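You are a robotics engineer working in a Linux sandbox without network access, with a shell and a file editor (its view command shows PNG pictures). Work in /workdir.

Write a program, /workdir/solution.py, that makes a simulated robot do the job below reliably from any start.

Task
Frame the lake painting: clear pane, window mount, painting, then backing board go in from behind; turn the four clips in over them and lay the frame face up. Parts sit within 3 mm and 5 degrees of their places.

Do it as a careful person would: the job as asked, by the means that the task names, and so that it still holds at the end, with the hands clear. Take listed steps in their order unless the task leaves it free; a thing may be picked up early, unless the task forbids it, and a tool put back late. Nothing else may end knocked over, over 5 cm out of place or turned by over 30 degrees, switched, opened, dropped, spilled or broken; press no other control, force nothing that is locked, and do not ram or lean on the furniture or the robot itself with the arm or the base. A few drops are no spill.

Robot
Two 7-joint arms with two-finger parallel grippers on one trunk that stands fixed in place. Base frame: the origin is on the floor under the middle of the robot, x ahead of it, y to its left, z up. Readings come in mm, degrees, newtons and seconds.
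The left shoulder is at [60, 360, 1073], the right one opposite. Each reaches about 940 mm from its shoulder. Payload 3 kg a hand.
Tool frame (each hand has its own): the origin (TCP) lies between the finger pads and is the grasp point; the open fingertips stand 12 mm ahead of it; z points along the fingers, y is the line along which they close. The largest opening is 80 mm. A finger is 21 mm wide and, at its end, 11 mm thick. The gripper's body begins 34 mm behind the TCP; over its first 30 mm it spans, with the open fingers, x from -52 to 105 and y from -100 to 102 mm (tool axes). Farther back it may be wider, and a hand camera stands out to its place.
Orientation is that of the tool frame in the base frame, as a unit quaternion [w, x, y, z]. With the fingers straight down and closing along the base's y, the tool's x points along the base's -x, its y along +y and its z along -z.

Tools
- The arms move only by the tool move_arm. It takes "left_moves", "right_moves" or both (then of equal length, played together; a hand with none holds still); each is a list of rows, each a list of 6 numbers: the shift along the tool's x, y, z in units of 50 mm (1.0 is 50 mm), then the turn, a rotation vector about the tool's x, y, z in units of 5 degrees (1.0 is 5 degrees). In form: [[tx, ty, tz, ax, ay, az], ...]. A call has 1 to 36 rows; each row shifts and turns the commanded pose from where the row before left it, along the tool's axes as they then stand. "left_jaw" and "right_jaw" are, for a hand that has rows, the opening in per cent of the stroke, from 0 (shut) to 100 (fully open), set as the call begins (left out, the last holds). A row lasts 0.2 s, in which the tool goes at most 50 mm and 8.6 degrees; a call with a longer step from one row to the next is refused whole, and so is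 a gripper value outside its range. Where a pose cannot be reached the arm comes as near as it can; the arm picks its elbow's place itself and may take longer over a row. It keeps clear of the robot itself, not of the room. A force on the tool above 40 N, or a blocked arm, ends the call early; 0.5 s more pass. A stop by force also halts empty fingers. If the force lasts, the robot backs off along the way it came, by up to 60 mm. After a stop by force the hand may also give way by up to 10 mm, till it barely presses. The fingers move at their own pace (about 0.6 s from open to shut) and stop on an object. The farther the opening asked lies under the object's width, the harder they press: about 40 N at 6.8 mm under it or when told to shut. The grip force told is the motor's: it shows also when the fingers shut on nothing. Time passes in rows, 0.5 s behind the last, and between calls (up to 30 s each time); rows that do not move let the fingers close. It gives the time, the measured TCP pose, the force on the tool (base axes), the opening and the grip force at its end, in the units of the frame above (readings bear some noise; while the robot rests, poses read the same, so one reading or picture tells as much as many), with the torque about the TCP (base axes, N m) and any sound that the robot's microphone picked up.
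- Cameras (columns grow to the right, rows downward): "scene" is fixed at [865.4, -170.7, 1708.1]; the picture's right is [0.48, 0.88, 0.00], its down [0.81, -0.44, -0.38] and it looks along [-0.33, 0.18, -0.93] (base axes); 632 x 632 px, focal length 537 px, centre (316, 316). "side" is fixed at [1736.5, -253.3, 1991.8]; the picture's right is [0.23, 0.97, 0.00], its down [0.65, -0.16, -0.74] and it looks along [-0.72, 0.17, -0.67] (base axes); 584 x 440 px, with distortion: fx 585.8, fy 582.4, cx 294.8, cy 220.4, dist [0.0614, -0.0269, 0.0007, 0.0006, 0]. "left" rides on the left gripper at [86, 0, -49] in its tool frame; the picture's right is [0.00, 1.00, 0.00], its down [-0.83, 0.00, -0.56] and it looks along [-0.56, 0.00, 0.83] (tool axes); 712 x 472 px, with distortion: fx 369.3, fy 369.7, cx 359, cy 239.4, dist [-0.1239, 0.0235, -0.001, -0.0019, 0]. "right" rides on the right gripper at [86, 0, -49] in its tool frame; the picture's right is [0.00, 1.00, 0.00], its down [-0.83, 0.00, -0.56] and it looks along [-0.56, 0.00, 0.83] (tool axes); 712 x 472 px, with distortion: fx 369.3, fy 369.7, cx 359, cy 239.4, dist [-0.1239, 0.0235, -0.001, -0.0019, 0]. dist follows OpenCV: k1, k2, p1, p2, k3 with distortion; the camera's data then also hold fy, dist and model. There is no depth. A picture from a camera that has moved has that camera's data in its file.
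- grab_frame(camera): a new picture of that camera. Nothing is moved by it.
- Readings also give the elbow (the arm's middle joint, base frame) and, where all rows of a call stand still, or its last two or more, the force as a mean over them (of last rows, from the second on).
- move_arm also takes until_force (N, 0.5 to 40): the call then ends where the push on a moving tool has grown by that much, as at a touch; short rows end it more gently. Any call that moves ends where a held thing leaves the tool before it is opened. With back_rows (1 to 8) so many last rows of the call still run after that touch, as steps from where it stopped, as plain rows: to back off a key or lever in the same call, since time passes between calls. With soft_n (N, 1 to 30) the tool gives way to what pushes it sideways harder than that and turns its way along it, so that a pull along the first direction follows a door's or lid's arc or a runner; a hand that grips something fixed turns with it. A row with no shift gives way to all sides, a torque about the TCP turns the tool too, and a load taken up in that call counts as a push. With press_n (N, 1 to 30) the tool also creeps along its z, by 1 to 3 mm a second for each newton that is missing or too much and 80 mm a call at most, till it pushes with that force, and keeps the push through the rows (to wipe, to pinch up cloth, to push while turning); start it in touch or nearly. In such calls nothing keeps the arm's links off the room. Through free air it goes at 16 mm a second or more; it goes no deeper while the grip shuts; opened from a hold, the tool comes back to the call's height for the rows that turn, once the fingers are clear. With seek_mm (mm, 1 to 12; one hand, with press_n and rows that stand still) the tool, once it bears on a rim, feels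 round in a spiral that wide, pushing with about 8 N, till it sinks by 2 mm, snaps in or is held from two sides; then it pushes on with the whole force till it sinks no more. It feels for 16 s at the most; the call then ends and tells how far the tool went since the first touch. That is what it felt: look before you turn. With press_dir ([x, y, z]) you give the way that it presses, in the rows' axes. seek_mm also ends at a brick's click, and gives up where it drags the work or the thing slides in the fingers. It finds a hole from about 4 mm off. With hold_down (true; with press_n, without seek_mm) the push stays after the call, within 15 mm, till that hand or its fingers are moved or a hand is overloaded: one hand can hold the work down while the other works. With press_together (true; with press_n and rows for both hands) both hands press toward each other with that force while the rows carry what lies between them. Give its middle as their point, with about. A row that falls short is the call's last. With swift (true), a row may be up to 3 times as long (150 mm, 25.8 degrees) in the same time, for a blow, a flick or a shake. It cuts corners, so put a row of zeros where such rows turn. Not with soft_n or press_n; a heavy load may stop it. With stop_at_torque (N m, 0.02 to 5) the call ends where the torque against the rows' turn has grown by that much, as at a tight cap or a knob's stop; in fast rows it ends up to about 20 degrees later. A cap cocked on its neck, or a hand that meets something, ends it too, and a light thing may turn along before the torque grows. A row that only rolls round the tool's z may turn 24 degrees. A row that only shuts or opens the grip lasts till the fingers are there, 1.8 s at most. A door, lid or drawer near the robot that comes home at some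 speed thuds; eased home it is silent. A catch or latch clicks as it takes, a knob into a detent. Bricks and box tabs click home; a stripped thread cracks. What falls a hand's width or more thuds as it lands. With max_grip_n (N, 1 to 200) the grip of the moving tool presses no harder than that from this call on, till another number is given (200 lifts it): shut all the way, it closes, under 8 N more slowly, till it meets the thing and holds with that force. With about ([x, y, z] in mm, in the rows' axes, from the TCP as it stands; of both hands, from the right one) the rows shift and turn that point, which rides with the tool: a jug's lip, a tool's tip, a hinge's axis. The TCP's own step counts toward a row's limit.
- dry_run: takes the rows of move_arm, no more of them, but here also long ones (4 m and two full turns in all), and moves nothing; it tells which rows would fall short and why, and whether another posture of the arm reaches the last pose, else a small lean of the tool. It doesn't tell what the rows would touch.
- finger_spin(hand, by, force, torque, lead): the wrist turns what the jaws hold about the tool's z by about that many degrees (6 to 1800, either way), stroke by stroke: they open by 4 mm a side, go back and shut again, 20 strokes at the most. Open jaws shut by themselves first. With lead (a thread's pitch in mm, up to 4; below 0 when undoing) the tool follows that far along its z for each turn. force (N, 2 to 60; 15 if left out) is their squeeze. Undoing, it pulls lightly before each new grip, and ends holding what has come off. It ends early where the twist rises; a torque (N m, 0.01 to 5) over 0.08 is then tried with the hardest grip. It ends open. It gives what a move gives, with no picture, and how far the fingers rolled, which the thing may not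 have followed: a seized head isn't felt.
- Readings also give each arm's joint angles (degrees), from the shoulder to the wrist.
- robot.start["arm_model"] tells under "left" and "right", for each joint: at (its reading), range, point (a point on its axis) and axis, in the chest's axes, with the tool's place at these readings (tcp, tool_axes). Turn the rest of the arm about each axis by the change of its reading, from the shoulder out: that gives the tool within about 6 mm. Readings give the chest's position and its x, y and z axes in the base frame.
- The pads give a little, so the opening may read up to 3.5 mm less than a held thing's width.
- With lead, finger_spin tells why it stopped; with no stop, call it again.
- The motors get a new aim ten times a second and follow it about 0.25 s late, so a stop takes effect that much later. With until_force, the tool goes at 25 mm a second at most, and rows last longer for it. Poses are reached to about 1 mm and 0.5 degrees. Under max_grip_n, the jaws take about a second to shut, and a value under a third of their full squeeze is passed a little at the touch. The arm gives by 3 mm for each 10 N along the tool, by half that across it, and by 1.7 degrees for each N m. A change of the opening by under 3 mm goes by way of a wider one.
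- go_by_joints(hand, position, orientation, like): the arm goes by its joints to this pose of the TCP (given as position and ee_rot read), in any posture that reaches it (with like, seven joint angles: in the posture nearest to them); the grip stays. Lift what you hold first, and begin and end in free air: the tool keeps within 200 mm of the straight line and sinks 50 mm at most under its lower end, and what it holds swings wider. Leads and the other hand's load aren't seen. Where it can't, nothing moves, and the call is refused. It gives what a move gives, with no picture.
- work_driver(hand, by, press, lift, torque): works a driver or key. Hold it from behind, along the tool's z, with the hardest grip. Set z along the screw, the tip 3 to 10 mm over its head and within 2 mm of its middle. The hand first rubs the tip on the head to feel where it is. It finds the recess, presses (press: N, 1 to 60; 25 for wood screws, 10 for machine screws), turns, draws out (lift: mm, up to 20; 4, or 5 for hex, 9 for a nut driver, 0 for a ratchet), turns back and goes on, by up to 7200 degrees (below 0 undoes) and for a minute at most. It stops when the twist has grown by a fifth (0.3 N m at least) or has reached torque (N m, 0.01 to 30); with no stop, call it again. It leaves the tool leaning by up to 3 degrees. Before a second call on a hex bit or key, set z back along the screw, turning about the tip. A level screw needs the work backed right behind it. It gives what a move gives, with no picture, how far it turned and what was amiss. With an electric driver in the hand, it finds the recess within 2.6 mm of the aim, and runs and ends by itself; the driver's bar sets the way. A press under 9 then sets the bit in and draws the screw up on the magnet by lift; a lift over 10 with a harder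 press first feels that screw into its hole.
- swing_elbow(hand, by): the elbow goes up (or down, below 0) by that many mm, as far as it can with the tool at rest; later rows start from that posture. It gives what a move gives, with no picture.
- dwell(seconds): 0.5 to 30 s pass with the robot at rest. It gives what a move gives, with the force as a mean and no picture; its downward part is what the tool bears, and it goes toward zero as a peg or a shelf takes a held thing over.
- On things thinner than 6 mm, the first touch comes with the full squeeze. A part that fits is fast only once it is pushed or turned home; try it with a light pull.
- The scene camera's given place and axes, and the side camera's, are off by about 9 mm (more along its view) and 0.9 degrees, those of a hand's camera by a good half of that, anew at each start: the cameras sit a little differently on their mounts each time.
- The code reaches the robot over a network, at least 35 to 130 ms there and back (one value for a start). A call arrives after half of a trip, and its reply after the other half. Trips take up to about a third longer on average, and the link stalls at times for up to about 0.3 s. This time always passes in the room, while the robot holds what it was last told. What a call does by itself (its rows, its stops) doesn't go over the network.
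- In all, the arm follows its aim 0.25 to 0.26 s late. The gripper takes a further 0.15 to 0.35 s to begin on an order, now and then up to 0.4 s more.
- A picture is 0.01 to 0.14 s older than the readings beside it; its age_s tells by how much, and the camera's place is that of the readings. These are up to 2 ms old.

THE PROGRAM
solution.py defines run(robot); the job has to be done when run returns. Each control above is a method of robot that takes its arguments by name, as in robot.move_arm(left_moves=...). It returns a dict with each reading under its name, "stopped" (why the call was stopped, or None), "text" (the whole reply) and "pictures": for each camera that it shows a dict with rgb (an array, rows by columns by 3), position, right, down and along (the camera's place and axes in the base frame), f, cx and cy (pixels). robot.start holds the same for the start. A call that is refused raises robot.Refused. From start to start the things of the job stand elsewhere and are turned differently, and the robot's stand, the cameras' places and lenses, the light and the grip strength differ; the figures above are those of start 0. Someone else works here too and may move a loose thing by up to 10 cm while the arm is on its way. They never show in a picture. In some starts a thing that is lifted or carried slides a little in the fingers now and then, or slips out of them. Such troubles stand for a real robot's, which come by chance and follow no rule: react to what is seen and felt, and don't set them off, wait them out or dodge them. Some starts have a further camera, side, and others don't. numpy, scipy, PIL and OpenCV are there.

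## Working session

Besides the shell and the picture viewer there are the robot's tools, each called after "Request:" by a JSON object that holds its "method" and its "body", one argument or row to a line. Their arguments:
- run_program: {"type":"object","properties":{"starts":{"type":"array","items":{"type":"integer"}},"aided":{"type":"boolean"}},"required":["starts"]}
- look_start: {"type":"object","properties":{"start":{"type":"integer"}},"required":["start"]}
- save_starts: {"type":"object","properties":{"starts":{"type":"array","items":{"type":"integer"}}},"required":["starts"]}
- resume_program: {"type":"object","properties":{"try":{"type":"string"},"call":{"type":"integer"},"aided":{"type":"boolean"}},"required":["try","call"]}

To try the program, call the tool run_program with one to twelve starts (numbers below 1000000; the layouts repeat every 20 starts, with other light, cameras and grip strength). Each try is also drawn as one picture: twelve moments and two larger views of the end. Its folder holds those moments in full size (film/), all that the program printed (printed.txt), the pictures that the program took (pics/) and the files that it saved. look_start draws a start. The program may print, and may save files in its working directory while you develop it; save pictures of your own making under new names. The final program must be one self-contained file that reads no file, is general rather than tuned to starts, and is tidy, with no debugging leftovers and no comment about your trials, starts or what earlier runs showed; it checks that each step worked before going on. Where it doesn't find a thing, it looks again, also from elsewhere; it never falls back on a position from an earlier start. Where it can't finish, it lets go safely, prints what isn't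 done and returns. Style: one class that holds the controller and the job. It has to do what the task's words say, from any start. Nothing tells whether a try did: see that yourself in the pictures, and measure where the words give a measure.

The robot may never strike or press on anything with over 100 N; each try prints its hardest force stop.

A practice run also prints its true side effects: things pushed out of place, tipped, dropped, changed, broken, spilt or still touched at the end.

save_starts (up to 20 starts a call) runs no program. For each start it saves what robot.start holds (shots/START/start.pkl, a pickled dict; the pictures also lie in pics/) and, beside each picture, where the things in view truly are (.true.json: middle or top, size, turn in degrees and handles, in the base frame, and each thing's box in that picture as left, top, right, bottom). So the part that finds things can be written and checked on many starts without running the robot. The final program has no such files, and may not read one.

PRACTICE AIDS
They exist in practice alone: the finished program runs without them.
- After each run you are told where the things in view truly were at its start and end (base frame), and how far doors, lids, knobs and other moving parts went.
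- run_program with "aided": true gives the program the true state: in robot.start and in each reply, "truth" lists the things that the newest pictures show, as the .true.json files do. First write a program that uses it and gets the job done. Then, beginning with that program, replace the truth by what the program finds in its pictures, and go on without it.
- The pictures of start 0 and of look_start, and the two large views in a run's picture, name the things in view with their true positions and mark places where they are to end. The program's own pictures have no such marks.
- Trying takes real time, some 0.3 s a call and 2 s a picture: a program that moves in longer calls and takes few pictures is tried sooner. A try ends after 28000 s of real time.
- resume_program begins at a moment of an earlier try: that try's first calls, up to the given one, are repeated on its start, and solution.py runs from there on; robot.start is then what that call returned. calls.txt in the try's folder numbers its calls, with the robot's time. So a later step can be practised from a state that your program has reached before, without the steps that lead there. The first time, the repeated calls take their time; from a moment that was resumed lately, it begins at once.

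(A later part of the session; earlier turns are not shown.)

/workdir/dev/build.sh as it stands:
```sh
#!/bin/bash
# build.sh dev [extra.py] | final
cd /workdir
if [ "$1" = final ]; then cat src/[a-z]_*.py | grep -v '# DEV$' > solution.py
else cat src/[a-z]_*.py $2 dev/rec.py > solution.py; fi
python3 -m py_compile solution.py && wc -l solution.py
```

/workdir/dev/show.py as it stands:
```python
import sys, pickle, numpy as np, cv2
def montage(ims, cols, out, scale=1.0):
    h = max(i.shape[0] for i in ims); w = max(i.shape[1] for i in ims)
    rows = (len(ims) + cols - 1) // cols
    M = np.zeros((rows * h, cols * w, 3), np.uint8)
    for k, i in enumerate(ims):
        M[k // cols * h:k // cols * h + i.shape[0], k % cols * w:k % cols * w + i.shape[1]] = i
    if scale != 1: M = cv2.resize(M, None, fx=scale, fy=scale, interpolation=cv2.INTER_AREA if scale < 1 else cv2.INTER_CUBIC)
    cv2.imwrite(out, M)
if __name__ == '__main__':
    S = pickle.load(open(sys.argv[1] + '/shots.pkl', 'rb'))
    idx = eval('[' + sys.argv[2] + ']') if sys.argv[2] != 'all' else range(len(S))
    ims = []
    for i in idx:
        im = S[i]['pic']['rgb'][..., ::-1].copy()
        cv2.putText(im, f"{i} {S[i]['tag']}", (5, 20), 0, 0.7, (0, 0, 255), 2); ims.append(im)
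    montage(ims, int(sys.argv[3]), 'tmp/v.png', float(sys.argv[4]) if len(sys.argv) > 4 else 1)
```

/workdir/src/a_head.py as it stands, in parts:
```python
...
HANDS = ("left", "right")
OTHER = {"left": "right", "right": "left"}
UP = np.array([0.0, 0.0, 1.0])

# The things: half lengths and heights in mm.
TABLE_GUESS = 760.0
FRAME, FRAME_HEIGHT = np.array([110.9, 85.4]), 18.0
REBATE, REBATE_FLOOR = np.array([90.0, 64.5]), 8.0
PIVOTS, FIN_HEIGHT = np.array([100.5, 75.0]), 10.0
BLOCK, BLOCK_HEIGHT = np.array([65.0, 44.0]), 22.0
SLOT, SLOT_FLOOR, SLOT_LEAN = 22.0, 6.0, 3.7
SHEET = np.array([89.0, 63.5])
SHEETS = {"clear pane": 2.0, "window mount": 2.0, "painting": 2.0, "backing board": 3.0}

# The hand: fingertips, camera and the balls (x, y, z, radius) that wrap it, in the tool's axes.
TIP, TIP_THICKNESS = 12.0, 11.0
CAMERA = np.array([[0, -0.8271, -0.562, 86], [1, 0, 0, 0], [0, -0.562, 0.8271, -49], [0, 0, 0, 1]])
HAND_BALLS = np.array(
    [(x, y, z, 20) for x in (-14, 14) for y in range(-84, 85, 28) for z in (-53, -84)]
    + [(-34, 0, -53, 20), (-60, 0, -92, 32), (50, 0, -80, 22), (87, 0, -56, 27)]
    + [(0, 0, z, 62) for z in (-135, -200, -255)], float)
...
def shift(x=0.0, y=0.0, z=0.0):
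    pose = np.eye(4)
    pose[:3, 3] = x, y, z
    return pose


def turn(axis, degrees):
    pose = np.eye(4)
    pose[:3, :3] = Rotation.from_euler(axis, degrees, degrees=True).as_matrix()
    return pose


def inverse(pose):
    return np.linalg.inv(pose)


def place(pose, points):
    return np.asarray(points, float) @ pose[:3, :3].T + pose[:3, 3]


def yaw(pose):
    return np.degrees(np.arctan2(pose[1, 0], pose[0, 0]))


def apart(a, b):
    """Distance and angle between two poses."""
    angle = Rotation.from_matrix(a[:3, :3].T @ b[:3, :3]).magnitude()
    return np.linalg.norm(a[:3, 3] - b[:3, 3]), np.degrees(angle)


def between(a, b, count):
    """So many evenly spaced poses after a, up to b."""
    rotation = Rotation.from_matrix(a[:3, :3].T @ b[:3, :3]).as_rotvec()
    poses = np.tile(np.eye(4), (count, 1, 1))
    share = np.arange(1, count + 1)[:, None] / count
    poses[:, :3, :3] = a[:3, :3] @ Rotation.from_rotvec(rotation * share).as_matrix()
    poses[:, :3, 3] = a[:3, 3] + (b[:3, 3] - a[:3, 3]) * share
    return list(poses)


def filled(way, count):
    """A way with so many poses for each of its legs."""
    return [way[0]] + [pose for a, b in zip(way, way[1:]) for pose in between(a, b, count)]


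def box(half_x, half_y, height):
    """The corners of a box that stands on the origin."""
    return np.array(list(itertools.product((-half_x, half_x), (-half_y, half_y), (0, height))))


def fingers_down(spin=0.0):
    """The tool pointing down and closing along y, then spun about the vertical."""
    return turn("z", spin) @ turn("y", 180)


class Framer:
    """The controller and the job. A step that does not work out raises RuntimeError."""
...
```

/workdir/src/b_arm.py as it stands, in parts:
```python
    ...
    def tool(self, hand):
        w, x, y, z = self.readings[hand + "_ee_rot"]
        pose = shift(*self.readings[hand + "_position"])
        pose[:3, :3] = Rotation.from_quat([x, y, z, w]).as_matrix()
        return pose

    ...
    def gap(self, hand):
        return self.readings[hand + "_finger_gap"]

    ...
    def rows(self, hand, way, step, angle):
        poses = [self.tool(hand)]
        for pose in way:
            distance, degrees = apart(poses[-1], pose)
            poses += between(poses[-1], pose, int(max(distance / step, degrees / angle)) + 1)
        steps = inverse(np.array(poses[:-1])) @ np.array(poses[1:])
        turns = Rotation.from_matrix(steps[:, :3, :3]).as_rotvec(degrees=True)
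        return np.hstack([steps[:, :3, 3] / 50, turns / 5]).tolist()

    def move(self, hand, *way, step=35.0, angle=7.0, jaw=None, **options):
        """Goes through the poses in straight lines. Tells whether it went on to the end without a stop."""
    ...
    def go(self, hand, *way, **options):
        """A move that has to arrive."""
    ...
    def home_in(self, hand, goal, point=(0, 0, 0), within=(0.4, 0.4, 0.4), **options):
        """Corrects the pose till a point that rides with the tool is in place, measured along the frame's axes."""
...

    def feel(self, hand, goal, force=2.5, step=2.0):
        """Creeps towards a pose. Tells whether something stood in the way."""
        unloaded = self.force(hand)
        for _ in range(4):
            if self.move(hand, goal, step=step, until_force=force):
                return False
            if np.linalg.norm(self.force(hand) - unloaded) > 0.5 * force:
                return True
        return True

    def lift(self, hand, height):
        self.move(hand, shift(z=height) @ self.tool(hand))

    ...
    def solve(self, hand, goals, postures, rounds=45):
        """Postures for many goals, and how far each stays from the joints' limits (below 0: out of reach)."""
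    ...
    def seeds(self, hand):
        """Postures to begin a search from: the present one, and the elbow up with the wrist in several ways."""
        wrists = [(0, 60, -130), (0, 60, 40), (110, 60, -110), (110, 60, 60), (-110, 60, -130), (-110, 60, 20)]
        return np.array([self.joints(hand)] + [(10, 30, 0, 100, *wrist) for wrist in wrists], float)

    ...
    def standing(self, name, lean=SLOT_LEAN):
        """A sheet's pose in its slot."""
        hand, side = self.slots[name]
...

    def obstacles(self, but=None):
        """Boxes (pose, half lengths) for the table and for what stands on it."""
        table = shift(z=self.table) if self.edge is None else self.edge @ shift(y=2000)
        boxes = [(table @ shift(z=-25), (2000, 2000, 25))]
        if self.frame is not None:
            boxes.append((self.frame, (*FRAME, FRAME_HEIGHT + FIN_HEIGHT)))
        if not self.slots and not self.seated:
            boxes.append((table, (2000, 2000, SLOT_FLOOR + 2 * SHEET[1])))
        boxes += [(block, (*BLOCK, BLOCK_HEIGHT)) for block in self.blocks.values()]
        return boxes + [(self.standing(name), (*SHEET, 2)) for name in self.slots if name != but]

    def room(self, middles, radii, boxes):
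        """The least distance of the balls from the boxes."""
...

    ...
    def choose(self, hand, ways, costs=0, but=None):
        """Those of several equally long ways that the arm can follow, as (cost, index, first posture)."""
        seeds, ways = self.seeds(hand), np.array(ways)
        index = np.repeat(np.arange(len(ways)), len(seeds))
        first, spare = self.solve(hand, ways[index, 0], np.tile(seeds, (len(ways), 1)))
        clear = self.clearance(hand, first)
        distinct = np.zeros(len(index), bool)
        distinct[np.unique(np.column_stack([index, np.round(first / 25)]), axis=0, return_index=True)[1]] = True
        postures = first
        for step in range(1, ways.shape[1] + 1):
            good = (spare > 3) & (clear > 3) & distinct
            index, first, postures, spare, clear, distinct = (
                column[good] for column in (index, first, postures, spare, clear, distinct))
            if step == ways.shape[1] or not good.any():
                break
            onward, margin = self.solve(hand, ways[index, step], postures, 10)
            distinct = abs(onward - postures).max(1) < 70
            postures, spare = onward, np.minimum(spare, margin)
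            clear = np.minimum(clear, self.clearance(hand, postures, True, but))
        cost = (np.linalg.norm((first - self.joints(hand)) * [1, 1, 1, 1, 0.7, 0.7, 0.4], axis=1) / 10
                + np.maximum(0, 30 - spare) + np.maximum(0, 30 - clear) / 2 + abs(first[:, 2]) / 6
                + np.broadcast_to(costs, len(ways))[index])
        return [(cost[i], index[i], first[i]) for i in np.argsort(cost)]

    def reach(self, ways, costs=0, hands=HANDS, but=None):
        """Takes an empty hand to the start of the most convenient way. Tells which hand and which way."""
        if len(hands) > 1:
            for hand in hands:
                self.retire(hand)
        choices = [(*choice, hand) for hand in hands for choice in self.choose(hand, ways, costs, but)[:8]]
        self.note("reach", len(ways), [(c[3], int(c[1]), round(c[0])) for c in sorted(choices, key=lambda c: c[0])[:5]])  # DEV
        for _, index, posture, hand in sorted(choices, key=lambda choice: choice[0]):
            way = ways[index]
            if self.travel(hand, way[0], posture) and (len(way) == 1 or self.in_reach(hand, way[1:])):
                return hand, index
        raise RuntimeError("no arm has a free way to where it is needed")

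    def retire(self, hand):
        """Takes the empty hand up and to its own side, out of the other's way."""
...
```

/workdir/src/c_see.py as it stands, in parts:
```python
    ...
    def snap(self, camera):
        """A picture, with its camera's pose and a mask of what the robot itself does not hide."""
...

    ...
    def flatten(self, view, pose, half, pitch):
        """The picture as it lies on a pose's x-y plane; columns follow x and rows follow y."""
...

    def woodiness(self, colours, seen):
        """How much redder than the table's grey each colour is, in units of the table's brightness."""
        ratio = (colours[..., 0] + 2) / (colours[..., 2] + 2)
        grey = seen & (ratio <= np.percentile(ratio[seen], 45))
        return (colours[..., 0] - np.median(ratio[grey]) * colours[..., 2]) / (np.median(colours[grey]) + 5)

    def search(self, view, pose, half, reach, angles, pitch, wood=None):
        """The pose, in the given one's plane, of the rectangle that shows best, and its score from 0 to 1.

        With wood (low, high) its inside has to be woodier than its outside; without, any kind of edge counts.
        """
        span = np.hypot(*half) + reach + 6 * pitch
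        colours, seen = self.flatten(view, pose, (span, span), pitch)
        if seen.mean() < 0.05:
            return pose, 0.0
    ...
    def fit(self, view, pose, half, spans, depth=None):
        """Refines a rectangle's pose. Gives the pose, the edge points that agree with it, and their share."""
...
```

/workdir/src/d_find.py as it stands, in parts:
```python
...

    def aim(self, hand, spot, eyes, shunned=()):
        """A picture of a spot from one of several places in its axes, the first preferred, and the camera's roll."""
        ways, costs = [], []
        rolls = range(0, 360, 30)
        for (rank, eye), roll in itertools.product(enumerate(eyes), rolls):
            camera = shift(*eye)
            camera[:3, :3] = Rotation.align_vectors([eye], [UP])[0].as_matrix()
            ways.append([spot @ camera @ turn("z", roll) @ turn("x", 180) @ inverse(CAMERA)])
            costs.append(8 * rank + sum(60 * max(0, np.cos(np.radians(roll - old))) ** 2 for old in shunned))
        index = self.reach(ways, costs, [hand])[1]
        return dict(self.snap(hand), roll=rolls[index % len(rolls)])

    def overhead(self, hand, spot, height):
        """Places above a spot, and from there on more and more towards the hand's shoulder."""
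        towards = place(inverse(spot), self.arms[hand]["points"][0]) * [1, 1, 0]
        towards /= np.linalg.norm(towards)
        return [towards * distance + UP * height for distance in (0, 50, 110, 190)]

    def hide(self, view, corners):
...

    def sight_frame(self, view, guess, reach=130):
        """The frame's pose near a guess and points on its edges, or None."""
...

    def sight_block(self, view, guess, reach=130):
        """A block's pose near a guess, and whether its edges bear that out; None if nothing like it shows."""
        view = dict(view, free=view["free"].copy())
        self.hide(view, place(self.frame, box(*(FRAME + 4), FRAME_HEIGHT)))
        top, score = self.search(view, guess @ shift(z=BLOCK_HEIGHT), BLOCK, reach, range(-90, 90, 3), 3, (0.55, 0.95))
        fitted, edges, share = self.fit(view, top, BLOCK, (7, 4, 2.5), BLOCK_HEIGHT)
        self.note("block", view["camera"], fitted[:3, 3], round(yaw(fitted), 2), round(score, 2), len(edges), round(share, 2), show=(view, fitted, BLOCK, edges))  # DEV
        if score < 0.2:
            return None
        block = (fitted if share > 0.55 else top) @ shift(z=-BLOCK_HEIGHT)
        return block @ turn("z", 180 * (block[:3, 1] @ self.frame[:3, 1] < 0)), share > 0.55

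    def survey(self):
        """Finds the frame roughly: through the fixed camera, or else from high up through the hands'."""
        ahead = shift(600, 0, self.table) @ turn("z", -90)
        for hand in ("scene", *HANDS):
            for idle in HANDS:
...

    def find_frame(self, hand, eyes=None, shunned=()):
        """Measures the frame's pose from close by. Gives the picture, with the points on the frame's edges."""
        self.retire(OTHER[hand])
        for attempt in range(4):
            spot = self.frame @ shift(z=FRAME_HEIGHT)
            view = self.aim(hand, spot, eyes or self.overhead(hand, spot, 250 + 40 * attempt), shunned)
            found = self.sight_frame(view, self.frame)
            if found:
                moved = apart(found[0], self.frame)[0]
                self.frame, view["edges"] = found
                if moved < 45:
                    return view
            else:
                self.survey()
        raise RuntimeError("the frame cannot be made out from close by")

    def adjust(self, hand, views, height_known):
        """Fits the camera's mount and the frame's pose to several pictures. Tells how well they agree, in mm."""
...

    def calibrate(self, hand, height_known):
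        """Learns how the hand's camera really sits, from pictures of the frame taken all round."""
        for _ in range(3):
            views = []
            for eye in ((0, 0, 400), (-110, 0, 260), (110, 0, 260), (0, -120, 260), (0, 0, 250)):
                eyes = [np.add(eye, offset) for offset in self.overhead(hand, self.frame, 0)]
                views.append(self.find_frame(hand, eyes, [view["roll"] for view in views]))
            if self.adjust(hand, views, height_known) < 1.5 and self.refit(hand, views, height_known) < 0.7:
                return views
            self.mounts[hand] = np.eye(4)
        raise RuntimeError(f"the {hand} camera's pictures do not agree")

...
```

View /workdir/tmp/v.png

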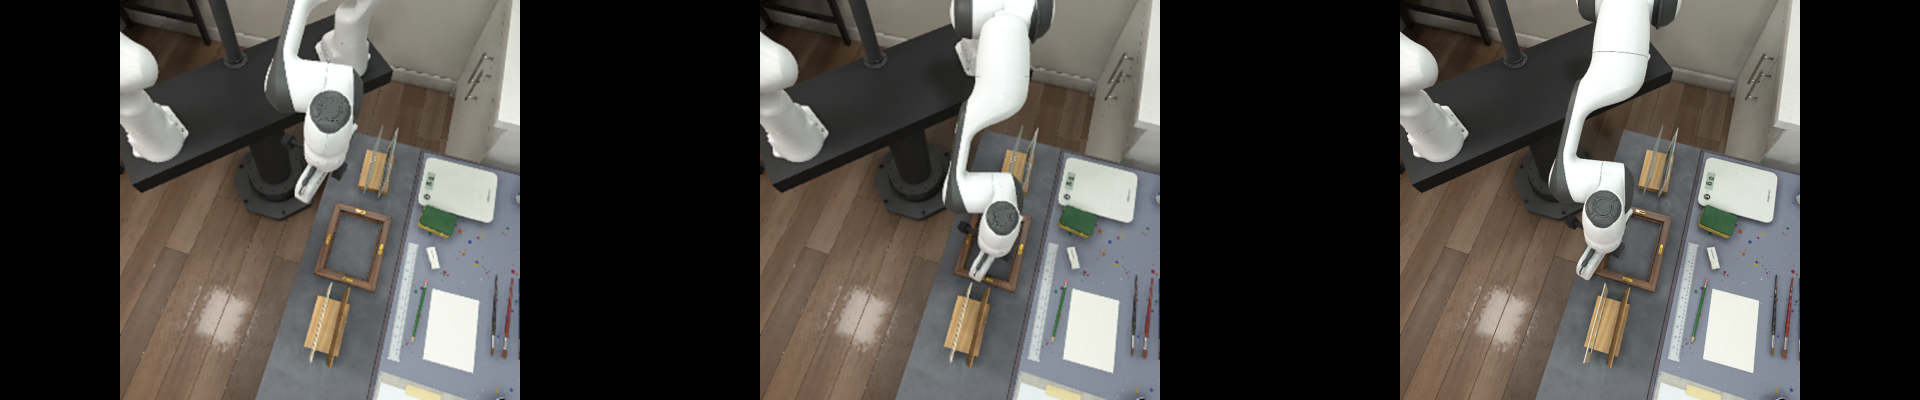

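```bash
cd /workdir; python3 - <<'E'
p='src/a_head.py'; s=open(p).read()
a=s.index('def between('); b=s.index('def box(')
s=s[:a]+'''def filled(ways, step, angle):
    """Equally long ways, with poses put in between so that no leg is longer than a step or an angle."""
    ways = np.array(ways)
    poses = [ways[:, 0]]
    for a, b in zip(ways.swapaxes(0, 1), ways.swapaxes(0, 1)[1:]):
        rotation = Rotation.from_matrix(a[:, :3, :3].swapaxes(1, 2) @ b[:, :3, :3]).as_rotvec(degrees=True)
        distance = b[:, :3, 3] - a[:, :3, 3]
        count = int(max(np.linalg.norm(distance, axis=1).max() / step, np.linalg.norm(rotation, axis=1).max() / angle))
        for share in np.linspace(0, 1, count + 2)[1:]:
            poses.append(a.copy())
            poses[-1][:, :3, :3] = a[:, :3, :3] @ Rotation.from_rotvec(rotation * share, degrees=True).as_matrix()
            poses[-1][:, :3, 3] += distance * share
    return np.stack(poses, 1)


'''+s[b:]
s=s.replace('''SHEETS = {"clear pane": 2.0, "window mount": 2.0, "painting": 2.0, "backing board": 3.0}
''','''SHEETS = {"clear pane": 2.0, "window mount": 2.0, "painting": 2.0, "backing board": 3.0}
CLIPS = {"near": (0, -1), "right": (1, 0), "far": (0, 1), "left": (-1, 0)}

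# A sheet goes in at this slope, in degrees, held this far from its top edge.
SLOPE, BITE = 55.0, 4.5
''')
open(p,'w').write(s)

p='src/b_arm.py'; s=open(p).read()
s=s.replace('''        poses = [self.tool(hand)]
        for pose in way:
            distance, degrees = apart(poses[-1], pose)
            poses += between(poses[-1], pose, int(max(distance / step, degrees / angle)) + 1)
        steps = inverse(np.array(poses[:-1])) @ np.array(poses[1:])
''','''        poses = filled([[self.tool(hand), *way]], step, angle)[0]
        steps = inverse(poses[:-1]) @ poses[1:]
''')
a=s.index('    def feel('); b=s.index('    def lift(')
s=s[:a]+'''    def feel(self, hand, goal, force=3.0, step=2.0):
        """Creeps towards a pose. Tells whether something stood in the way."""
        return not self.move(hand, goal, step=step, until_force=force)

'''+s[b:]
s=s.replace('''            boxes.append((self.frame, (*FRAME, FRAME_HEIGHT + FIN_HEIGHT)))
''','''            boxes.append((self.frame, (*FRAME, FRAME_HEIGHT)))
            boxes += [(self.frame @ shift(*PIVOTS * side), (8, 8, FRAME_HEIGHT + FIN_HEIGHT)) for side in CLIPS.values()]
''')
s=s.replace('''        return boxes + [(self.standing(name), (*SHEET, 2)) for name in self.slots if name != but]
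''','''        return boxes + [(self.standing(name, 0), (SHEET[0] + 10, SHEET[1], 16)) for name in self.slots if name != but]
''')
s=s.replace("seeds, ways = self.seeds(hand), np.array(ways)","seeds, ways = self.seeds(hand), filled(ways, 30, 20)")
s=s.replace("postures, 10)","postures, 8)")
open(p,'w').write(s)

p='src/c_see.py'; s=open(p).read()
a=s.index('    def woodiness('); b=s.index('    def search(')
s=s[:a]+'''    def grey(self, colours):
        """The table's colour, taken from the less red ones of some colours."""
        ratio = (colours[:, 0] + 2) / (colours[:, 2] + 2)
        return np.median(colours[ratio <= np.percentile(ratio, 45)], 0) + 2

    def woodiness(self, colours, seen):
        """How much redder than the table's grey each colour is, in units of the table's brightness."""
        grey = self.grey(colours[seen])
        return (colours[..., 0] - grey[0] / grey[2] * colours[..., 2]) / (grey[1] + 3)

'''+s[b:]
open(p,'w').write(s)

p='src/d_find.py'; s=open(p).read()
s=s.replace("def aim(self, hand, spot, eyes, shunned=()):","def aim(self, hand, spot, eyes, shunned=(), pan=0):")
s=s.replace('''ways.append([spot @ camera @ turn("z", roll) @ turn("x", 180) @ inverse(CAMERA)])''','''ways.append([spot @ camera @ turn("zxy", (roll, 0, 0)) @ turn("x", 180) @ turn("y", pan) @ inverse(CAMERA)])'''.replace('turn("zxy", (roll, 0, 0))','turn("z", roll)'))
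s=s.replace("def find_frame(self, hand, eyes=None, shunned=()):","def find_frame(self, hand, eyes=None, shunned=(), pan=0):")
s=s.replace("250 + 40 * attempt), shunned)","250 + 40 * attempt), shunned, pan)")
a=s.index('    def calibrate(')
s=s[:a]+'''    def calibrate(self, hand):
        """Learns how the hand's camera really sits, from pictures of the frame taken all round."""
        stations = (((0, 0, 400), 0), ((-110, 0, 290), 24), ((110, 0, 290), -24), ((0, -90, 300), 26), ((0, 0, 280), -24))
        for _ in range(3):
            views = []
            for eye, pan in stations:
                eyes = [np.add(eye, offset) for offset in self.overhead(hand, self.frame, 0)]
                views.append(self.find_frame(hand, eyes, [view["roll"] for view in views], pan))
            if self.adjust(hand, views, False) < 1.5 and self.refit(hand, views, False) < 0.7:
                return views, self.frame
            self.mounts[hand] = np.eye(4)
        raise RuntimeError(f"the {hand} camera's pictures do not agree")

    def refit(self, hand, views, height_known):
        for view in views:
            view["edges"] = self.fit(view, self.frame @ shift(z=FRAME_HEIGHT), FRAME, (2.5,), FRAME_HEIGHT)[1]
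        return self.adjust(hand, views, height_known)

    def find_block(self, hand):
        """Measures the pose of the block on the hand's side of the frame."""
        self.retire(OTHER[hand])
        beside = self.frame @ shift(-250 if hand == "left" else 250)
        guess, height = self.blocks.get(hand, beside), 340 if hand in self.blocks else 460
        for attempt in range(6):
            spot = guess @ shift(0, 15, BLOCK_HEIGHT)
            found = self.sight_block(self.aim(hand, spot, self.overhead(hand, spot, height)), guess, height / 2.5)
            if found is None:
                guess, height = beside @ shift(*self.random.uniform(-100, 100, 2)), 520
            elif found[1] and height < 400 and apart(found[0], guess)[0] < 25:
                self.blocks[hand] = found[0]
                return
            else:
                guess, height = found[0], 340 - 10 * attempt
        raise RuntimeError(f"no block is to be seen to the {hand} of the frame")

    def likeness(self, view, hand, side):
        """How much the top of what stands in a slot looks like each of the sheets. The pane shows as nothing."""
        block = self.blocks[hand]
        around, seen = self.flatten(view, block @ shift(y=-30), (130, 60), 3)
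        grey = self.grey(around[seen])
        top = block @ shift(0, side * SLOT, SLOT_FLOOR) @ turn("x", 90 - SLOT_LEAN) @ shift(y=2 * SHEET[1])
        rim, field = (colours[seen] / grey for colours, seen in
                      (self.flatten(view, top @ shift(y=-depth), (60, half), 2) for depth, half in ((10, 4), (24, 8))))
        if min(len(rim), len(field)) < 50:
            return np.zeros(4)
        sky = np.mean(field[:, 2] > 1.25 * field[:, 0])
        brown = np.mean(rim[:, 0] > 1.8 * rim[:, 2])
        card = np.mean((rim[:, 0] > 1.05 * rim[:, 2]) & (rim[:, 0] < 1.8 * rim[:, 2]) & (rim[:, 1] > 0.9))
        self.note("likeness", hand, side, np.median(rim, 0), np.median(field, 0), card, sky, brown)  # DEV
        return np.array([0.3, card * (1 - sky), min(1, 2 * sky), brown]) * (1.1 if side > 0 else 1)

    def find_sheets(self):
        """Finds the two blocks, and which sheet stands in which slot."""
        slots = list(itertools.product(HANDS[::-1], (-1, 1)))
        eyes = [(0, -190, 210), (-90, -170, 220), (90, -170, 220), (0, -130, 260)]
        for attempt in range(3):
            scores = []
            for hand in HANDS[::-1]:
                self.find_block(hand)
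                view = self.aim(hand, self.blocks[hand] @ shift(z=90), eyes[attempt:])
                self.note("front", hand, show=(view, self.blocks[hand] @ shift(z=22), BLOCK, np.zeros((0, 3))))  # DEV
                scores += [self.likeness(view, hand, side) for side in (-1, 1)]
            scores = np.array(scores)
            order = max(itertools.permutations(range(4)), key=lambda order: scores[order, range(4)].sum())
            if scores[order, range(4)].min() > 0.25:
                self.slots = {name: slots[index] for name, index in zip(SHEETS, order)}
                self.note("slots", self.slots)  # DEV
                return
        raise RuntimeError("the four sheets cannot be told apart")

    def probe(self, spots, hands=HANDS):
        """Feels with shut fingers how far the surface lies above each spot of the frame."""
        spots = place(self.frame, spots)
        leans = [(0, 0), (-20, 0), (20, 0), (0, 15), (0, -15), (-32, 0)]
        stances = [fingers_down(spin) @ turn("yx", lean) for spin in range(0, 360, 30) for lean in leans]
        tips = [place(stance, box(10.5, TIP_THICKNESS, TIP))[:, 2].min() for stance in stances]
        ways = [[shift(*spot + UP * (height - tip)) @ stance for spot in spots for height in (30, 0, 30)]
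                for stance, tip in zip(stances, tips)]
        ways = [[shift(z=40) @ way[0], *way] for way in ways]
        hand, index = self.reach(ways, [350 * (1 - stance[2, 2] ** 2) for stance in stances], hands)
        heights = []
        for touching in ways[index][2::3]:
            self.go(hand, shift(z=30) @ touching, jaw=0)
            felt = self.feel(hand, shift(z=-5) @ touching, 3.5, 2.5)
            heights.append(self.tool(hand)[2, 3] - touching[2, 3] if felt else -np.inf)
            self.note("probe", hand, index % 6, heights[-1], self.readings[hand + "_contact_force"])  # DEV
            self.go(hand, shift(z=30) @ touching)
        self.lift(hand, 40)
        return np.array(heights)

    def take_bearings(self):
        """Finds the frame, the sheets, the table's height and how the cameras sit."""
        self.survey()
        calibrations = {hand: self.calibrate(hand) for hand in HANDS}
        self.find_sheets()
        for _ in range(3):
            rise = self.probe([(-35, -PIVOTS[1], FRAME_HEIGHT)])[0]
            if abs(rise) < 3:
                break
            self.find_frame("left")
        else:
            raise RuntimeError("the frame is not felt where it is seen")
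        table, latest = self.table + rise, self.frame
        for hand, (views, frame) in calibrations.items():
            self.frame = shift(z=table - frame[2, 3]) @ frame
            self.refit(hand, views, True)
        self.table, self.frame = table, shift(z=table - latest[2, 3]) @ latest
        self.blocks = {hand: shift(z=table - block[2, 3]) @ block for hand, block in self.blocks.items()}

'''
open(p,'w').write(s)
E
cat > src/e_sheets.py <<'E'
    # ---- Laying the sheets in ----

    def floor(self):
        """The height above the table on which the next sheet comes to lie."""
        return REBATE_FLOOR + sum(SHEETS[name] for name in self.seated)

    def leaning(self, y, z):
        """The pose of a sheet that leans towards the robot, face down, with its foot at a place over the frame."""
        return self.frame @ shift(0, y, z) @ turn("x", 180 - SLOPE) @ shift(y=SHEET[1])

    def pinch(self, offset, tilt, flip, inset=0.0, aside=0.0):
        """The tool's pose from the middle of an edge that it grips; y points out of the thing and z across it."""
        return shift(offset, -inset, -aside) @ turn("z", tilt) @ turn("x", 90) @ turn("z", flip)

    def cradle(self, hinge, length, angle, pitch, pinch):
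        """The tool's pose at the near edge of a thing that stands at an angle on its far edge."""
        return hinge @ turn("x", -angle) @ shift(y=-length) @ turn("x", 180 + angle - pitch) @ pinch

    def ramp(self, offset, tilt, flip):
        """The way on which the lower finger lets a leaning sheet down, and then slips out from under it."""
        hinge = self.frame @ shift(0, REBATE[1], self.floor())
        last = np.degrees(np.arcsin((FRAME_HEIGHT + 12.5 - self.floor()) / (2 * SHEET[1])))
        way = [self.cradle(hinge, 2 * SHEET[1], SLOPE - 2 + k * (last + 2 - SLOPE), SLOPE,
                           self.pinch(offset, tilt * (1 - k), flip, 3 - 11 * k, 12)) for k in np.linspace(0, 1, 7)]
        return way + [shift(*self.frame[:3, :3] @ step) @ way[-1] for step in ((0, -9, 2), (0, -20, 60))]

    def carries(self, name):
        """Ways for a sheet from its slot to above the frame that keep clear of the others, the lowest first."""
        lifted = shift(z=36) @ self.standing(name, 0)
        hover = self.leaning(25, 45)
        outline = np.array([(x, y, 0) for x in np.linspace(-1, 1, 19) for y in np.linspace(-1, 1, 7)]) * [*SHEET, 0]
        for forward, height in ((0, 0), (25, 0), (50, 0), (80, 0), (0, 115)):
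            out = shift(z=height) @ lifted @ shift(z=forward)
            across = place(inverse(self.frame), out[:3, 3])[1]
            for y in (25, min(25, across), min(25, across) - 40):
                over = self.frame @ shift(0, y, 45 + height) @ turn("x", 75 if height else 105) @ shift(y=SHEET[1])
                way = [lifted, out, over @ turn("x", 30 * (height > 0)), hover]
                points = np.array([place(pose, outline) for pose in filled([way], 10, 5)[0]])
                if self.room(points, 0, self.obstacles(name)).min() > 7:
                    yield way
                    break

    def approach(self, name):
        """Brings a hand over a standing sheet, turned so that it can do all the rest. Gives hand, grip and carry."""
        upright = self.standing(name, 0)
        grips = [(offset, tilt, flip) for offset in (-34, 34) for flip in (0, 180) for tilt in (0, -13, 13, -26, 26)]
        costs = [abs(tilt) + 12 * (offset * (90 - flip) > 0) for offset, tilt, flip in grips]
        for carry in self.carries(name):
            ways = []
            for grip in grips:
                hold = shift(y=SHEET[1]) @ self.pinch(*grip, BITE)
                sheets = [shift(z=60) @ upright, upright, *carry, self.leaning(REBATE[1], self.floor())]
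                ways.append([sheet @ hold for sheet in sheets] + self.ramp(*grip)[3::3])
            fitting = [i for i, way in enumerate(ways)
                       if self.room(place(way[1], HAND_BALLS[:, :3]), HAND_BALLS[:, 3], [(upright, (*SHEET, 2))]) > 4]
            try:
                hand, index = self.reach([ways[i] for i in fitting], [costs[i] for i in fitting], but=name)
            except Unreachable:
                continue
            return hand, grips[fitting[index]], carry
        raise RuntimeError(f"no hand can take the {name} to the frame")

    def holds(self, hand, least=0.35, most=4.5):
        return least < self.gap(hand) < most

    def pick(self, name):
        """Grips a standing sheet by its top edge, once its block is seen to stand where it stood."""
        side = self.slots[name][0]
        for _ in range(5):
            hand, grip, carry = self.approach(name)
            self.grip(hand, 50)
            found = self.sight_block(self.snap(hand), self.blocks[side], 40)
            if not found or not found[1] or max(apart(found[0], self.blocks[side])) > 3:
                self.lift(hand, 60)
                self.find_block(side)
                continue
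            gripping = self.standing(name, 0) @ shift(y=SHEET[1]) @ self.pinch(*grip, BITE)
            self.go(hand, shift(z=25) @ gripping, jaw=32)
            if not self.feel(hand, gripping, 4, 5):
                self.home_in(hand, gripping, within=(0.8, 0.8, 0.8))
                self.grip(hand, 0)
                self.note("picked", name, hand, grip, self.gap(hand), self.readings[hand + "_grasp_force"])  # DEV
                if self.holds(hand):
                    return hand, grip, carry, inverse(self.standing(name, 0)) @ gripping
                self.grip(hand, 32)
            self.lift(hand, 100)
            self.find_block(side)
        raise RuntimeError(f"the {name} cannot be gripped")

    def watch(self, hand, hold, reach):
        """Measures the frame and the held sheet in one picture of the other hand. Gives the true hold, or None."""
        view = self.snap(OTHER[hand])
        sheet = self.tool(hand) @ inverse(hold)
        background = dict(view, free=view["free"].copy())
        self.hide(background, place(sheet, box(*SHEET + 6, 0)))
        found = self.sight_frame(background, self.frame)
        rough, score = self.search(view, sheet, SHEET, reach, np.arange(-reach / 2, reach / 2 + 0.1), 1)
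        seen, edges, share = self.fit(view, rough, SHEET, (3, 2))
        self.note("sheet", (inverse(sheet) @ seen)[:2, 3], yaw(inverse(sheet) @ seen), score, len(edges), share, show=(view, seen, SHEET, edges))  # DEV
        if found:
            self.frame = found[0]
        return inverse(seen) @ self.tool(hand) if found and share > 0.5 else None

    def observe(self, hand):
        """Brings a hand's camera to where it sees the frame and the back of the sheet that leans over it."""
        side = -1 if hand == "left" else 1
        eyes = [(0, 80, 270), (0, 130, 260), (60 * side, 80, 270), (0, 80, 340), (60 * side, 60, 340),
                (130 * side, 70, 290), (130 * side, 30, 380), (200 * side, 30, 330)]
        self.reach(*self.viewpoints(self.frame @ shift(0, 10, 50), eyes), [hand])

    def lower_in(self, hand, hold, name):
        """Stands the held sheet's foot in the rebate, against the far wall. Tells whether that went smoothly."""
        slope, half = np.radians(SLOPE), SHEETS[name] / 2
        y, z = REBATE[1] - half * np.sin(slope), self.floor() + half * np.cos(slope) + 1
        foot = place(inverse(hold), (0, -SHEET[1], 0))
        above, down = (self.leaning(y - 10, height) @ hold for height in (FRAME_HEIGHT + 3, z))
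        self.home_in(hand, above, foot, (0.4, 1.5, 1.0))
        if self.feel(hand, down, 2.5, 2) and self.tool(hand)[2, 3] > down[2, 3] + 1.8:
            return False
        self.home_in(hand, down, foot, (0.7, 2.0, 0.7))
        self.move(hand, self.leaning(y + 0.6, z) @ hold, step=3)
        self.home_in(hand, self.leaning(y + 0.6, z) @ hold, foot, (1.0, 0.6, 1.0))
        return self.holds(hand)

    def insert(self, name):
        """Takes a sheet from its slot and lays it into the frame."""
        hand, grip, carry, hold = self.pick(name)
        self.go(hand, carry[0] @ hold, step=12)
        self.go(hand, *(sheet @ hold for sheet in carry[1:]), step=25, angle=5)
        self.observe(OTHER[hand])
        for _ in range(5):
            seen = self.watch(hand, hold, 24)
            if seen is not None:
                hold = seen
                self.go(hand, self.leaning(REBATE[1] - 11, FRAME_HEIGHT + 5) @ hold, step=10)
                seen = self.watch(hand, hold, 6)
                if seen is not None and self.lower_in(hand, seen, name):
                    break
            self.go(hand, self.leaning(25, 45) @ hold, step=10)
        else:
            raise RuntimeError(f"the {name} does not go into the rebate")
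        ramp = self.ramp(*grip)
        self.grip(hand, 8)
        self.move(hand, ramp[0], jaw=24)
        self.move(hand, *ramp[1:-2], step=6)
        self.move(hand, ramp[-2], step=1.5)
        self.move(hand, ramp[-1])
        del self.slots[name]
        self.retire(OTHER[hand])
        top = self.floor() + SHEETS[name]
        self.seated.append(name)
        self.probe([(-76, -50, top), (76, 50, top)], [hand])

E
python3 - <<'E'
p='/workdir/src/d_find.py'; s=open(p).read()
a=s.index('    def aim('); b=s.index('    def overhead(')
s=s[:a]+'''    def viewpoints(self, spot, eyes, pan=0):
        """Tool poses, and their costs, that show a spot from places in its axes; the first place is preferred."""
        ways, costs = [], []
        for (rank, eye), roll in itertools.product(enumerate(eyes), ROLLS):
            camera = shift(*eye)
            camera[:3, :3] = Rotation.align_vectors([eye], [UP])[0].as_matrix()
            ways.append([spot @ camera @ turn("z", roll) @ turn("x", 180) @ turn("y", pan) @ inverse(CAMERA)])
            costs.append(8.0 * rank)
        return ways, np.array(costs)

    def aim(self, hand, spot, eyes, shunned=(), pan=0):
        """A picture of a spot, with the camera rolled otherwise than in the shunned ways if that can be."""
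        ways, costs = self.viewpoints(spot, eyes, pan)
        rolls = np.resize(ROLLS, len(ways))
        costs += sum(60 * np.maximum(0, np.cos(np.radians(rolls - roll))) ** 2 for roll in shunned)
        index = self.reach(ways, costs, [hand])[1]
        return dict(self.snap(hand), roll=rolls[index])

'''+s[b:]
open(p,'w').write(s)
p='/workdir/src/a_head.py'; s=open(p).read()
s=s.replace('UP = np.array([0.0, 0.0, 1.0])\n','UP = np.array([0.0, 0.0, 1.0])\nROLLS = range(0, 360, 30)\n')
open(p,'w').write(s)
p='/workdir/src/b_arm.py'; s=open(p).read()
s=s.replace('''        """Takes an empty hand to the start of the most convenient way. Tells which hand and which way."""
        if len(hands) > 1:
            for hand in hands:
                self.retire(hand)
''','''        """Takes an empty hand to the start of the most convenient way. Tells which hand and which way, or None."""
        if len(hands) > 1:
            for hand in hands:
                self.retire(hand)
''').replace("    def reach(self, ways","    def try_reach(self, ways").replace('''        raise RuntimeError("no arm has a free way to where it is needed")
''','''        return None

    def reach(self, ways, costs=0, hands=HANDS):
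        choice = self.try_reach(ways, costs, hands)
        if choice is None:
            raise RuntimeError("no arm has a free way to where it is needed")
        return choice
''')
open(p,'w').write(s)
p='/workdir/src/e_sheets.py'; s=open(p).read()
s=s.replace('''            try:
                hand, index = self.reach([ways[i] for i in fitting], [costs[i] for i in fitting], but=name)
            except Unreachable:
                continue
            return hand, grips[fitting[index]], carry
''','''            choice = self.try_reach([ways[i] for i in fitting], [costs[i] for i in fitting], but=name)
            if choice:
                return choice[0], grips[fitting[choice[1]]], carry
''')
s=s.replace('''                over = self.frame @ shift(0, y, 45 + height) @ turn("x", 75 if height else 105) @ shift(y=SHEET[1])
                way = [lifted, out, over @ turn("x", 30 * (height > 0)), hover]
''','''                way = [lifted, out, self.leaning(y, 45 + height, 70), hover]
''').replace("def leaning(self, y, z):","def leaning(self, y, z, slope=SLOPE):").replace('shift(0, y, z) @ turn("x", 180 - SLOPE)','shift(0, y, z) @ turn("x", 180 - slope)')
open(p,'w').write(s)
E
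cat > dev/x1.py <<'E'

def run(robot):
    F = Framer(robot)
    F.take_bearings()
    for name in SHEETS: F.insert(name)
E
cat > tmp/t2.py <<'E'
exec(open('dev/off.py').read())
L={'10.0':((672.6,24.6,-45),(503.5,203.3,-42.7),(825.6,-144.3,-43.9)),'10.1':((781,1.5,-92.3),(754.9,255.1,-94.3),(737.6,-240.5,-54.4)),'10.13':((565.2,-118.2,-46.3),(391.2,52,-30.1),(746.1,-257,-13))}
P=lambda a: shift(a[0],a[1],760)@turn('z',a[2])
for n,(f,l,r) in L.items():
    F,V=views(n); F.frame=P(f); F.blocks={'left':P(l),'right':P(r)}
    for v in V[15:17]:
        for side in(-1,1): print('   ',F.likeness(v,v['camera'],side))
    F.slots = {"clear pane": ("left", -1), "painting": ("left", 1), "window mount": ("right", -1), "backing board": ("right", 1)}
    for h,y in(('left',521),('right',-521)):
        q,_=F.solve(h,[shift(459,y,1130)@fingers_down()],F.seeds(h)[1]); F.readings[h+'_joint angles']=q[0]
    F.retire=lambda h:None; F.travel=lambda *a:True; F.in_reach=lambda *a:True
    for name in SHEETS:
        t=time.time()
        try: h,g,c=F.approach(name); print(n,name,h,g,[place(inverse(F.frame),x[:3,3]).round() for x in c],round(time.time()-t,1))
        except RuntimeError as e: print(n,e)
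        del F.slots[name]; F.seated.append(name)
E
python3 tmp/t2.py
```

```text
likeness right -1 [1.8  1.64 1.33] [1.62 1.44 1.13] 1.0 0.0 0.0
    [0.3 1.  0.  0. ]
likeness right 1 [1.04 0.75 0.43] [1.04 0.75 0.43] 0.0 0.0 1.0
    [0.33 0.   0.   1.1 ]
likeness left -1 [0.95 0.82 0.67] [0.86 0.9  0.84] 0.21639344262295082 0.0 0.0
    [0.3  0.22 0.   0.  ]
likeness left 1 [0.88 1.09 1.18] [1.08 1.21 1.21] 0.3114754098360656 0.28415300546448086 0.0
    [0.33 0.25 0.63 0.  ]
reach 16 [('left', 13, 11), ('left', 13, 12), ('left', 13, 12), ('right', 13, 20), ('right', 13, 23)]
10.0 clear pane left (34, 0, 180) [array([-245.,  -15.,  106.]), array([-245.,  -15.,  106.]), array([ -0., -37., 105.]), array([ -0., -11.,  97.])] 0.8
reach 16 [('right', 13, 24), ('right', 13, 26), ('right', 0, 28), ('right', 0, 32), ('right', 0, 32)]
10.0 window mount right (34, 0, 180) [array([228., -33., 106.]), array([228., -33., 106.]), array([ -0., -55., 105.]), array([ -0., -11.,  97.])] 0.8
reach 16 [('left', 13, 10), ('left', 13, 11), ('left', 13, 12), ('right', 13, 21), ('right', 13, 24)]
10.0 painting left (34, 0, 180) [array([-247.,   29.,  106.]), array([-247.,   29.,  106.]), array([ -0.,   3., 105.]), array([ -0., -11.,  97.])] 0.8
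reach 16 [('right', 0, 31), ('right', 0, 34), ('right', 0, 34), ('right', 0, 34), ('right', 1, 43)]
10.0 backing board right (-34, 0, 0) [array([227.,  11., 106.]), array([227.,  11., 106.]), array([ -0.,   3., 105.]), array([ -0., -11.,  97.])] 0.4
likeness right -1 [1.95 1.78 1.46] [1.05 0.73 0.41] 1.0 0.0 0.0
    [0.3 1.  0.  0. ]
likeness right 1 [1.24 0.9  0.53] [1.22 0.88 0.52] 0.0 0.0 1.0
    [0.33 0.   0.   1.1 ]
likeness left -1 [1.06 1.08 0.88] [0.86 0.75 0.59] 0.6327868852459017 0.0 0.0
    [0.3  0.63 0.   0.  ]
likeness left 1 [1.49 1.4  1.25] [0.99 1.25 1.3 ] 1.0 0.5300546448087432 0.0
    [0.33 0.52 1.1  0.  ]
reach 16 [('left', 13, 13), ('left', 13, 14), ('left', 13, 16), ('left', 13, 17), ('left', 13, 18)]
10.1 clear pane left (34, 0, 180) [array([-253.,  -58.,  106.]), array([-253.,  -58.,  106.]), array([ -0., -80., 105.]), array([  0., -11.,  97.])] 0.6
reach 16 [('right', 0, 13), ('right', 0, 17), ('right', 0, 17), ('right', 0, 18), ('right', 1, 26)]
10.1 window mount right (-34, 0, 0) [array([257., -51., 106.]), array([288., -90., 106.]), array([  -0., -152.,  105.]), array([  0., -11.,  97.])] 1.1
reach 16 [('left', 13, 14), ('left', 13, 15), ('left', 13, 18), ('left', 13, 18), ('left', 13, 19)]
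10.1 painting left (34, 0, 180) [array([-252.,  -14.,  106.]), array([-252.,  -14.,  106.]), array([  0.,   3., 105.]), array([  0., -11.,  97.])] 0.5
reach 16 [('right', 0, 14), ('right', 0, 14), ('right', 0, 18), ('right', 0, 18), ('right', 8, 27)]
10.1 backing board right (-34, 0, 0) [array([230., -16., 106.]), array([230., -16., 106.]), array([  0.,   3., 105.]), array([  0., -11.,  97.])] 0.9
likeness right -1 [1.51 1.36 1.08] [0.92 0.63 0.34] 1.0 0.0 0.0
    [0.3 1.  0.  0. ]
likeness right 1 [1.01 0.73 0.41] [0.97 0.7  0.4 ] 0.0 0.0 1.0
    [0.33 0.   0.   1.1 ]
likeness left -1 [1.1  1.01 0.84] [0.9  0.9  0.75] 0.7901639344262295 0.0 0.0
    [0.3  0.79 0.   0.  ]
likeness left 1 [1.64 1.52 1.36] [0.97 1.15 1.25] 0.8295081967213115 0.5428051001821493 0.0
    [0.33 0.42 1.1  0.  ]
reach 16 [('left', 13, 12), ('left', 13, 13), ('right', 13, 14), ('right', 13, 14), ('left', 13, 15)]
10.13 clear pane left (34, 0, 180) [array([-237.,  -29.,  106.]), array([-237.,  -29.,  106.]), array([  0.,   3., 105.]), array([  0., -11.,  97.])] 0.7
reach 16 [('right', 13, 21), ('right', 13, 25), ('right', 13, 26), ('right', 14, 31), ('right', 14, 34)]
10.13 window mount right (34, 0, 180) [array([237.,  17., 106.]), array([265., -25., 106.]), array([  0., -87., 105.]), array([  0., -11.,  97.])] 0.5
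reach 16 [('left', 13, 11), ('left', 13, 12), ('left', 13, 14), ('right', 13, 15), ('right', 13, 17)]
10.13 painting left (34, 0, 180) [array([-249.,   13.,  106.]), array([-249.,   13.,  106.]), array([  0.,   3., 105.]), array([  0., -11.,  97.])] 0.6
reach 16 [('right', 13, 15), ('right', 13, 18), ('right', 13, 20), ('right', 14, 30), ('right', 3, 32)]
10.13 backing board right (34, 0, 180) [array([213.,  53., 106.]), array([213.,  53., 106.]), array([  0.,   3., 105.]), array([  0., -11.,  97.])] 0.4
```

```bash
cd /workdir; python3 - <<'E'
p='src/d_find.py'; s=open(p).read()
s=s.replace('''        sky = np.mean(field[:, 2] > 1.25 * field[:, 0])
        brown = np.mean(rim[:, 0] > 1.8 * rim[:, 2])
        card = np.mean((rim[:, 0] > 1.05 * rim[:, 2]) & (rim[:, 0] < 1.8 * rim[:, 2]) & (rim[:, 1] > 0.9))
''','''        sky = np.mean(field[:, 2] > 1.15 * field[:, 0])
        red, green, blue = np.median(rim, 0)
        plain = np.mean(abs(np.log(rim / (red, green, blue) + 1e-3)).max(1) < 0.15)
        brown, card = plain * (red > 1.8 * blue), plain * (1.05 < red / blue < 1.8) * min(1, green / 1.3)
''')
open(p,'w').write(s)
E
python3 tmp/t2.py | grep -v "^reach\|^10"; dev/build.sh dev dev/x1.py
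```

```text
likeness right -1 [1.8  1.64 1.33] [1.62 1.44 1.13] 0.9278688524590164 0.0 0.0
    [0.3  0.93 0.   0.  ]
likeness right 1 [1.04 0.75 0.43] [1.04 0.75 0.43] 0.0 0.0 0.5442622950819672
    [0.33 0.   0.   0.6 ]
likeness left -1 [0.95 0.82 0.67] [0.86 0.9  0.84] 0.3651020925553119 0.009107468123861567 0.0
    [0.3  0.36 0.02 0.  ]
likeness left 1 [0.88 1.09 1.18] [1.08 1.21 1.21] 0.0 0.40619307832422585 0.0
    [0.33 0.   0.89 0.  ]
likeness right -1 [1.95 1.78 1.46] [1.05 0.73 0.41] 1.0 0.0 0.0
    [0.3 1.  0.  0. ]
likeness right 1 [1.24 0.9  0.53] [1.22 0.88 0.52] 0.0 0.0 1.0
    [0.33 0.   0.   1.1 ]
likeness left -1 [1.06 1.08 0.88] [0.86 0.75 0.59] 0.318057599028603 0.0 0.0
    [0.3  0.32 0.   0.  ]
likeness left 1 [1.49 1.4  1.25] [0.99 1.25 1.3 ] 0.7245901639344262 0.5974499089253188 0.0
    [0.33 0.32 1.1  0.  ]
likeness right -1 [1.51 1.36 1.08] [0.92 0.63 0.34] 0.9245901639344263 0.0 0.0
    [0.3  0.92 0.   0.  ]
likeness right 1 [1.01 0.73 0.41] [0.97 0.7  0.4 ] 0.0 0.0 0.9967213114754099
    [0.33 0.   0.   1.1 ]
likeness left -1 [1.1  1.01 0.84] [0.9  0.9  0.75] 0.4264629774406308 0.0 0.0
    [0.3  0.43 0.   0.  ]
likeness left 1 [1.64 1.52 1.36] [0.97 1.15 1.25] 0.8163934426229508 0.6666666666666666 0.0
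    [0.33 0.3  1.1  0.  ]
988 solution.py
```

Request:
{"method": "run_program", "body": {
  "starts": [13],
  "aided": true
}}

```text
start 13: the program ran to its end; ended at 176 s after 131 calls; force stops 0; side effects: none; picture: runs/011_start13/film.png
truly, at the start (base frame, mm): 
truly, at the end (base frame, mm): picture frame middle [566.0, -118.0, 769.0], turned -46.0 degrees; clear pane middle [383.0, 36.0, 829.0], turned -30.0 degrees; window mount middle [742.0, -275.0, 829.0], turned -12.0 degrees; lake painting middle [405.0, 74.0, 829.0], turned -30.0 degrees; backing board middle [752.0, -232.0, 829.0], turned -12.0 degrees; slotted block middle [392.0, 52.0, 771.0], turned -30.0 degrees; left frame clip middle [493.0, -48.0, 782.0], turned to 0.0 degrees (shut 0.0, open 90.0); kitchen scale tare button middle [544.0, 183.0, 779.0], slid to -0.0 (shut 0.0, open 2.0); sponge middle [622.0, 165.0, 776.0]; front frame clip middle [617.0, -62.0, 782.0], turned to 0.0 degrees (shut 0.0, open 90.0); kitchen scale middle [566.0, 283.0, 769.0], turned -45.0 degrees; back frame clip middle [515.0, -173.0, 782.0], turned to 0.0 degrees (shut 0.0, open 90.0); eraser middle [704.0, 96.0, 766.0], turned -20.0 degrees; right frame clip middle [639.0, -187.0, 782.0], turned to 0.0 degrees (shut 0.0, open 90.0); steel ruler middle [757.0, -35.0, 761.0], turned -43.0 degrees
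truly, parts that move: back frame clip turns from 0 (shut) to 90 (open) degrees: 0 at the start, 0 to 0 on the way, 0 at the end; left frame clip turns from 0 (shut) to 90 (open) degrees: 0 at the start, 0 to 0 on the way, 0 at the end; front frame clip turns from 0 (shut) to 90 (open) degrees: 0 at the start, 0 to 0 on the way, 0 at the end; right frame clip turns from 0 (shut) to 90 (open) degrees: 0 at the start, 0 to 0 on the way, 0 at the end; water mister trigger turns from 0 (shut) to 20 (open) degrees: -0 at the start, -0 to -0 on the way, -0 at the end; kitchen scale tare button slides from 0 (shut) to 2 (open) mm: -0 at the start, -0 to -0 on the way, -0 at the end
Traceback (most recent call last):
  File "solution.py", line 981, in run
    _run(_Rec(robot))
    ~~~~^^^^^^^^^^^^^
  File "solution.py", line 924, in run
    for name in SHEETS: F.insert(name)
                        ~~~~~~~~^^^^^^
  File "solution.py", line 893, in insert
    hand, grip, carry, hold = self.pick(name)
                              ~~~~~~~~~^^^^^^
  File "solution.py", line 854, in pick
    raise RuntimeError(f"the {name} cannot be gripped")
RuntimeError: the clear pane cannot be gripped
```

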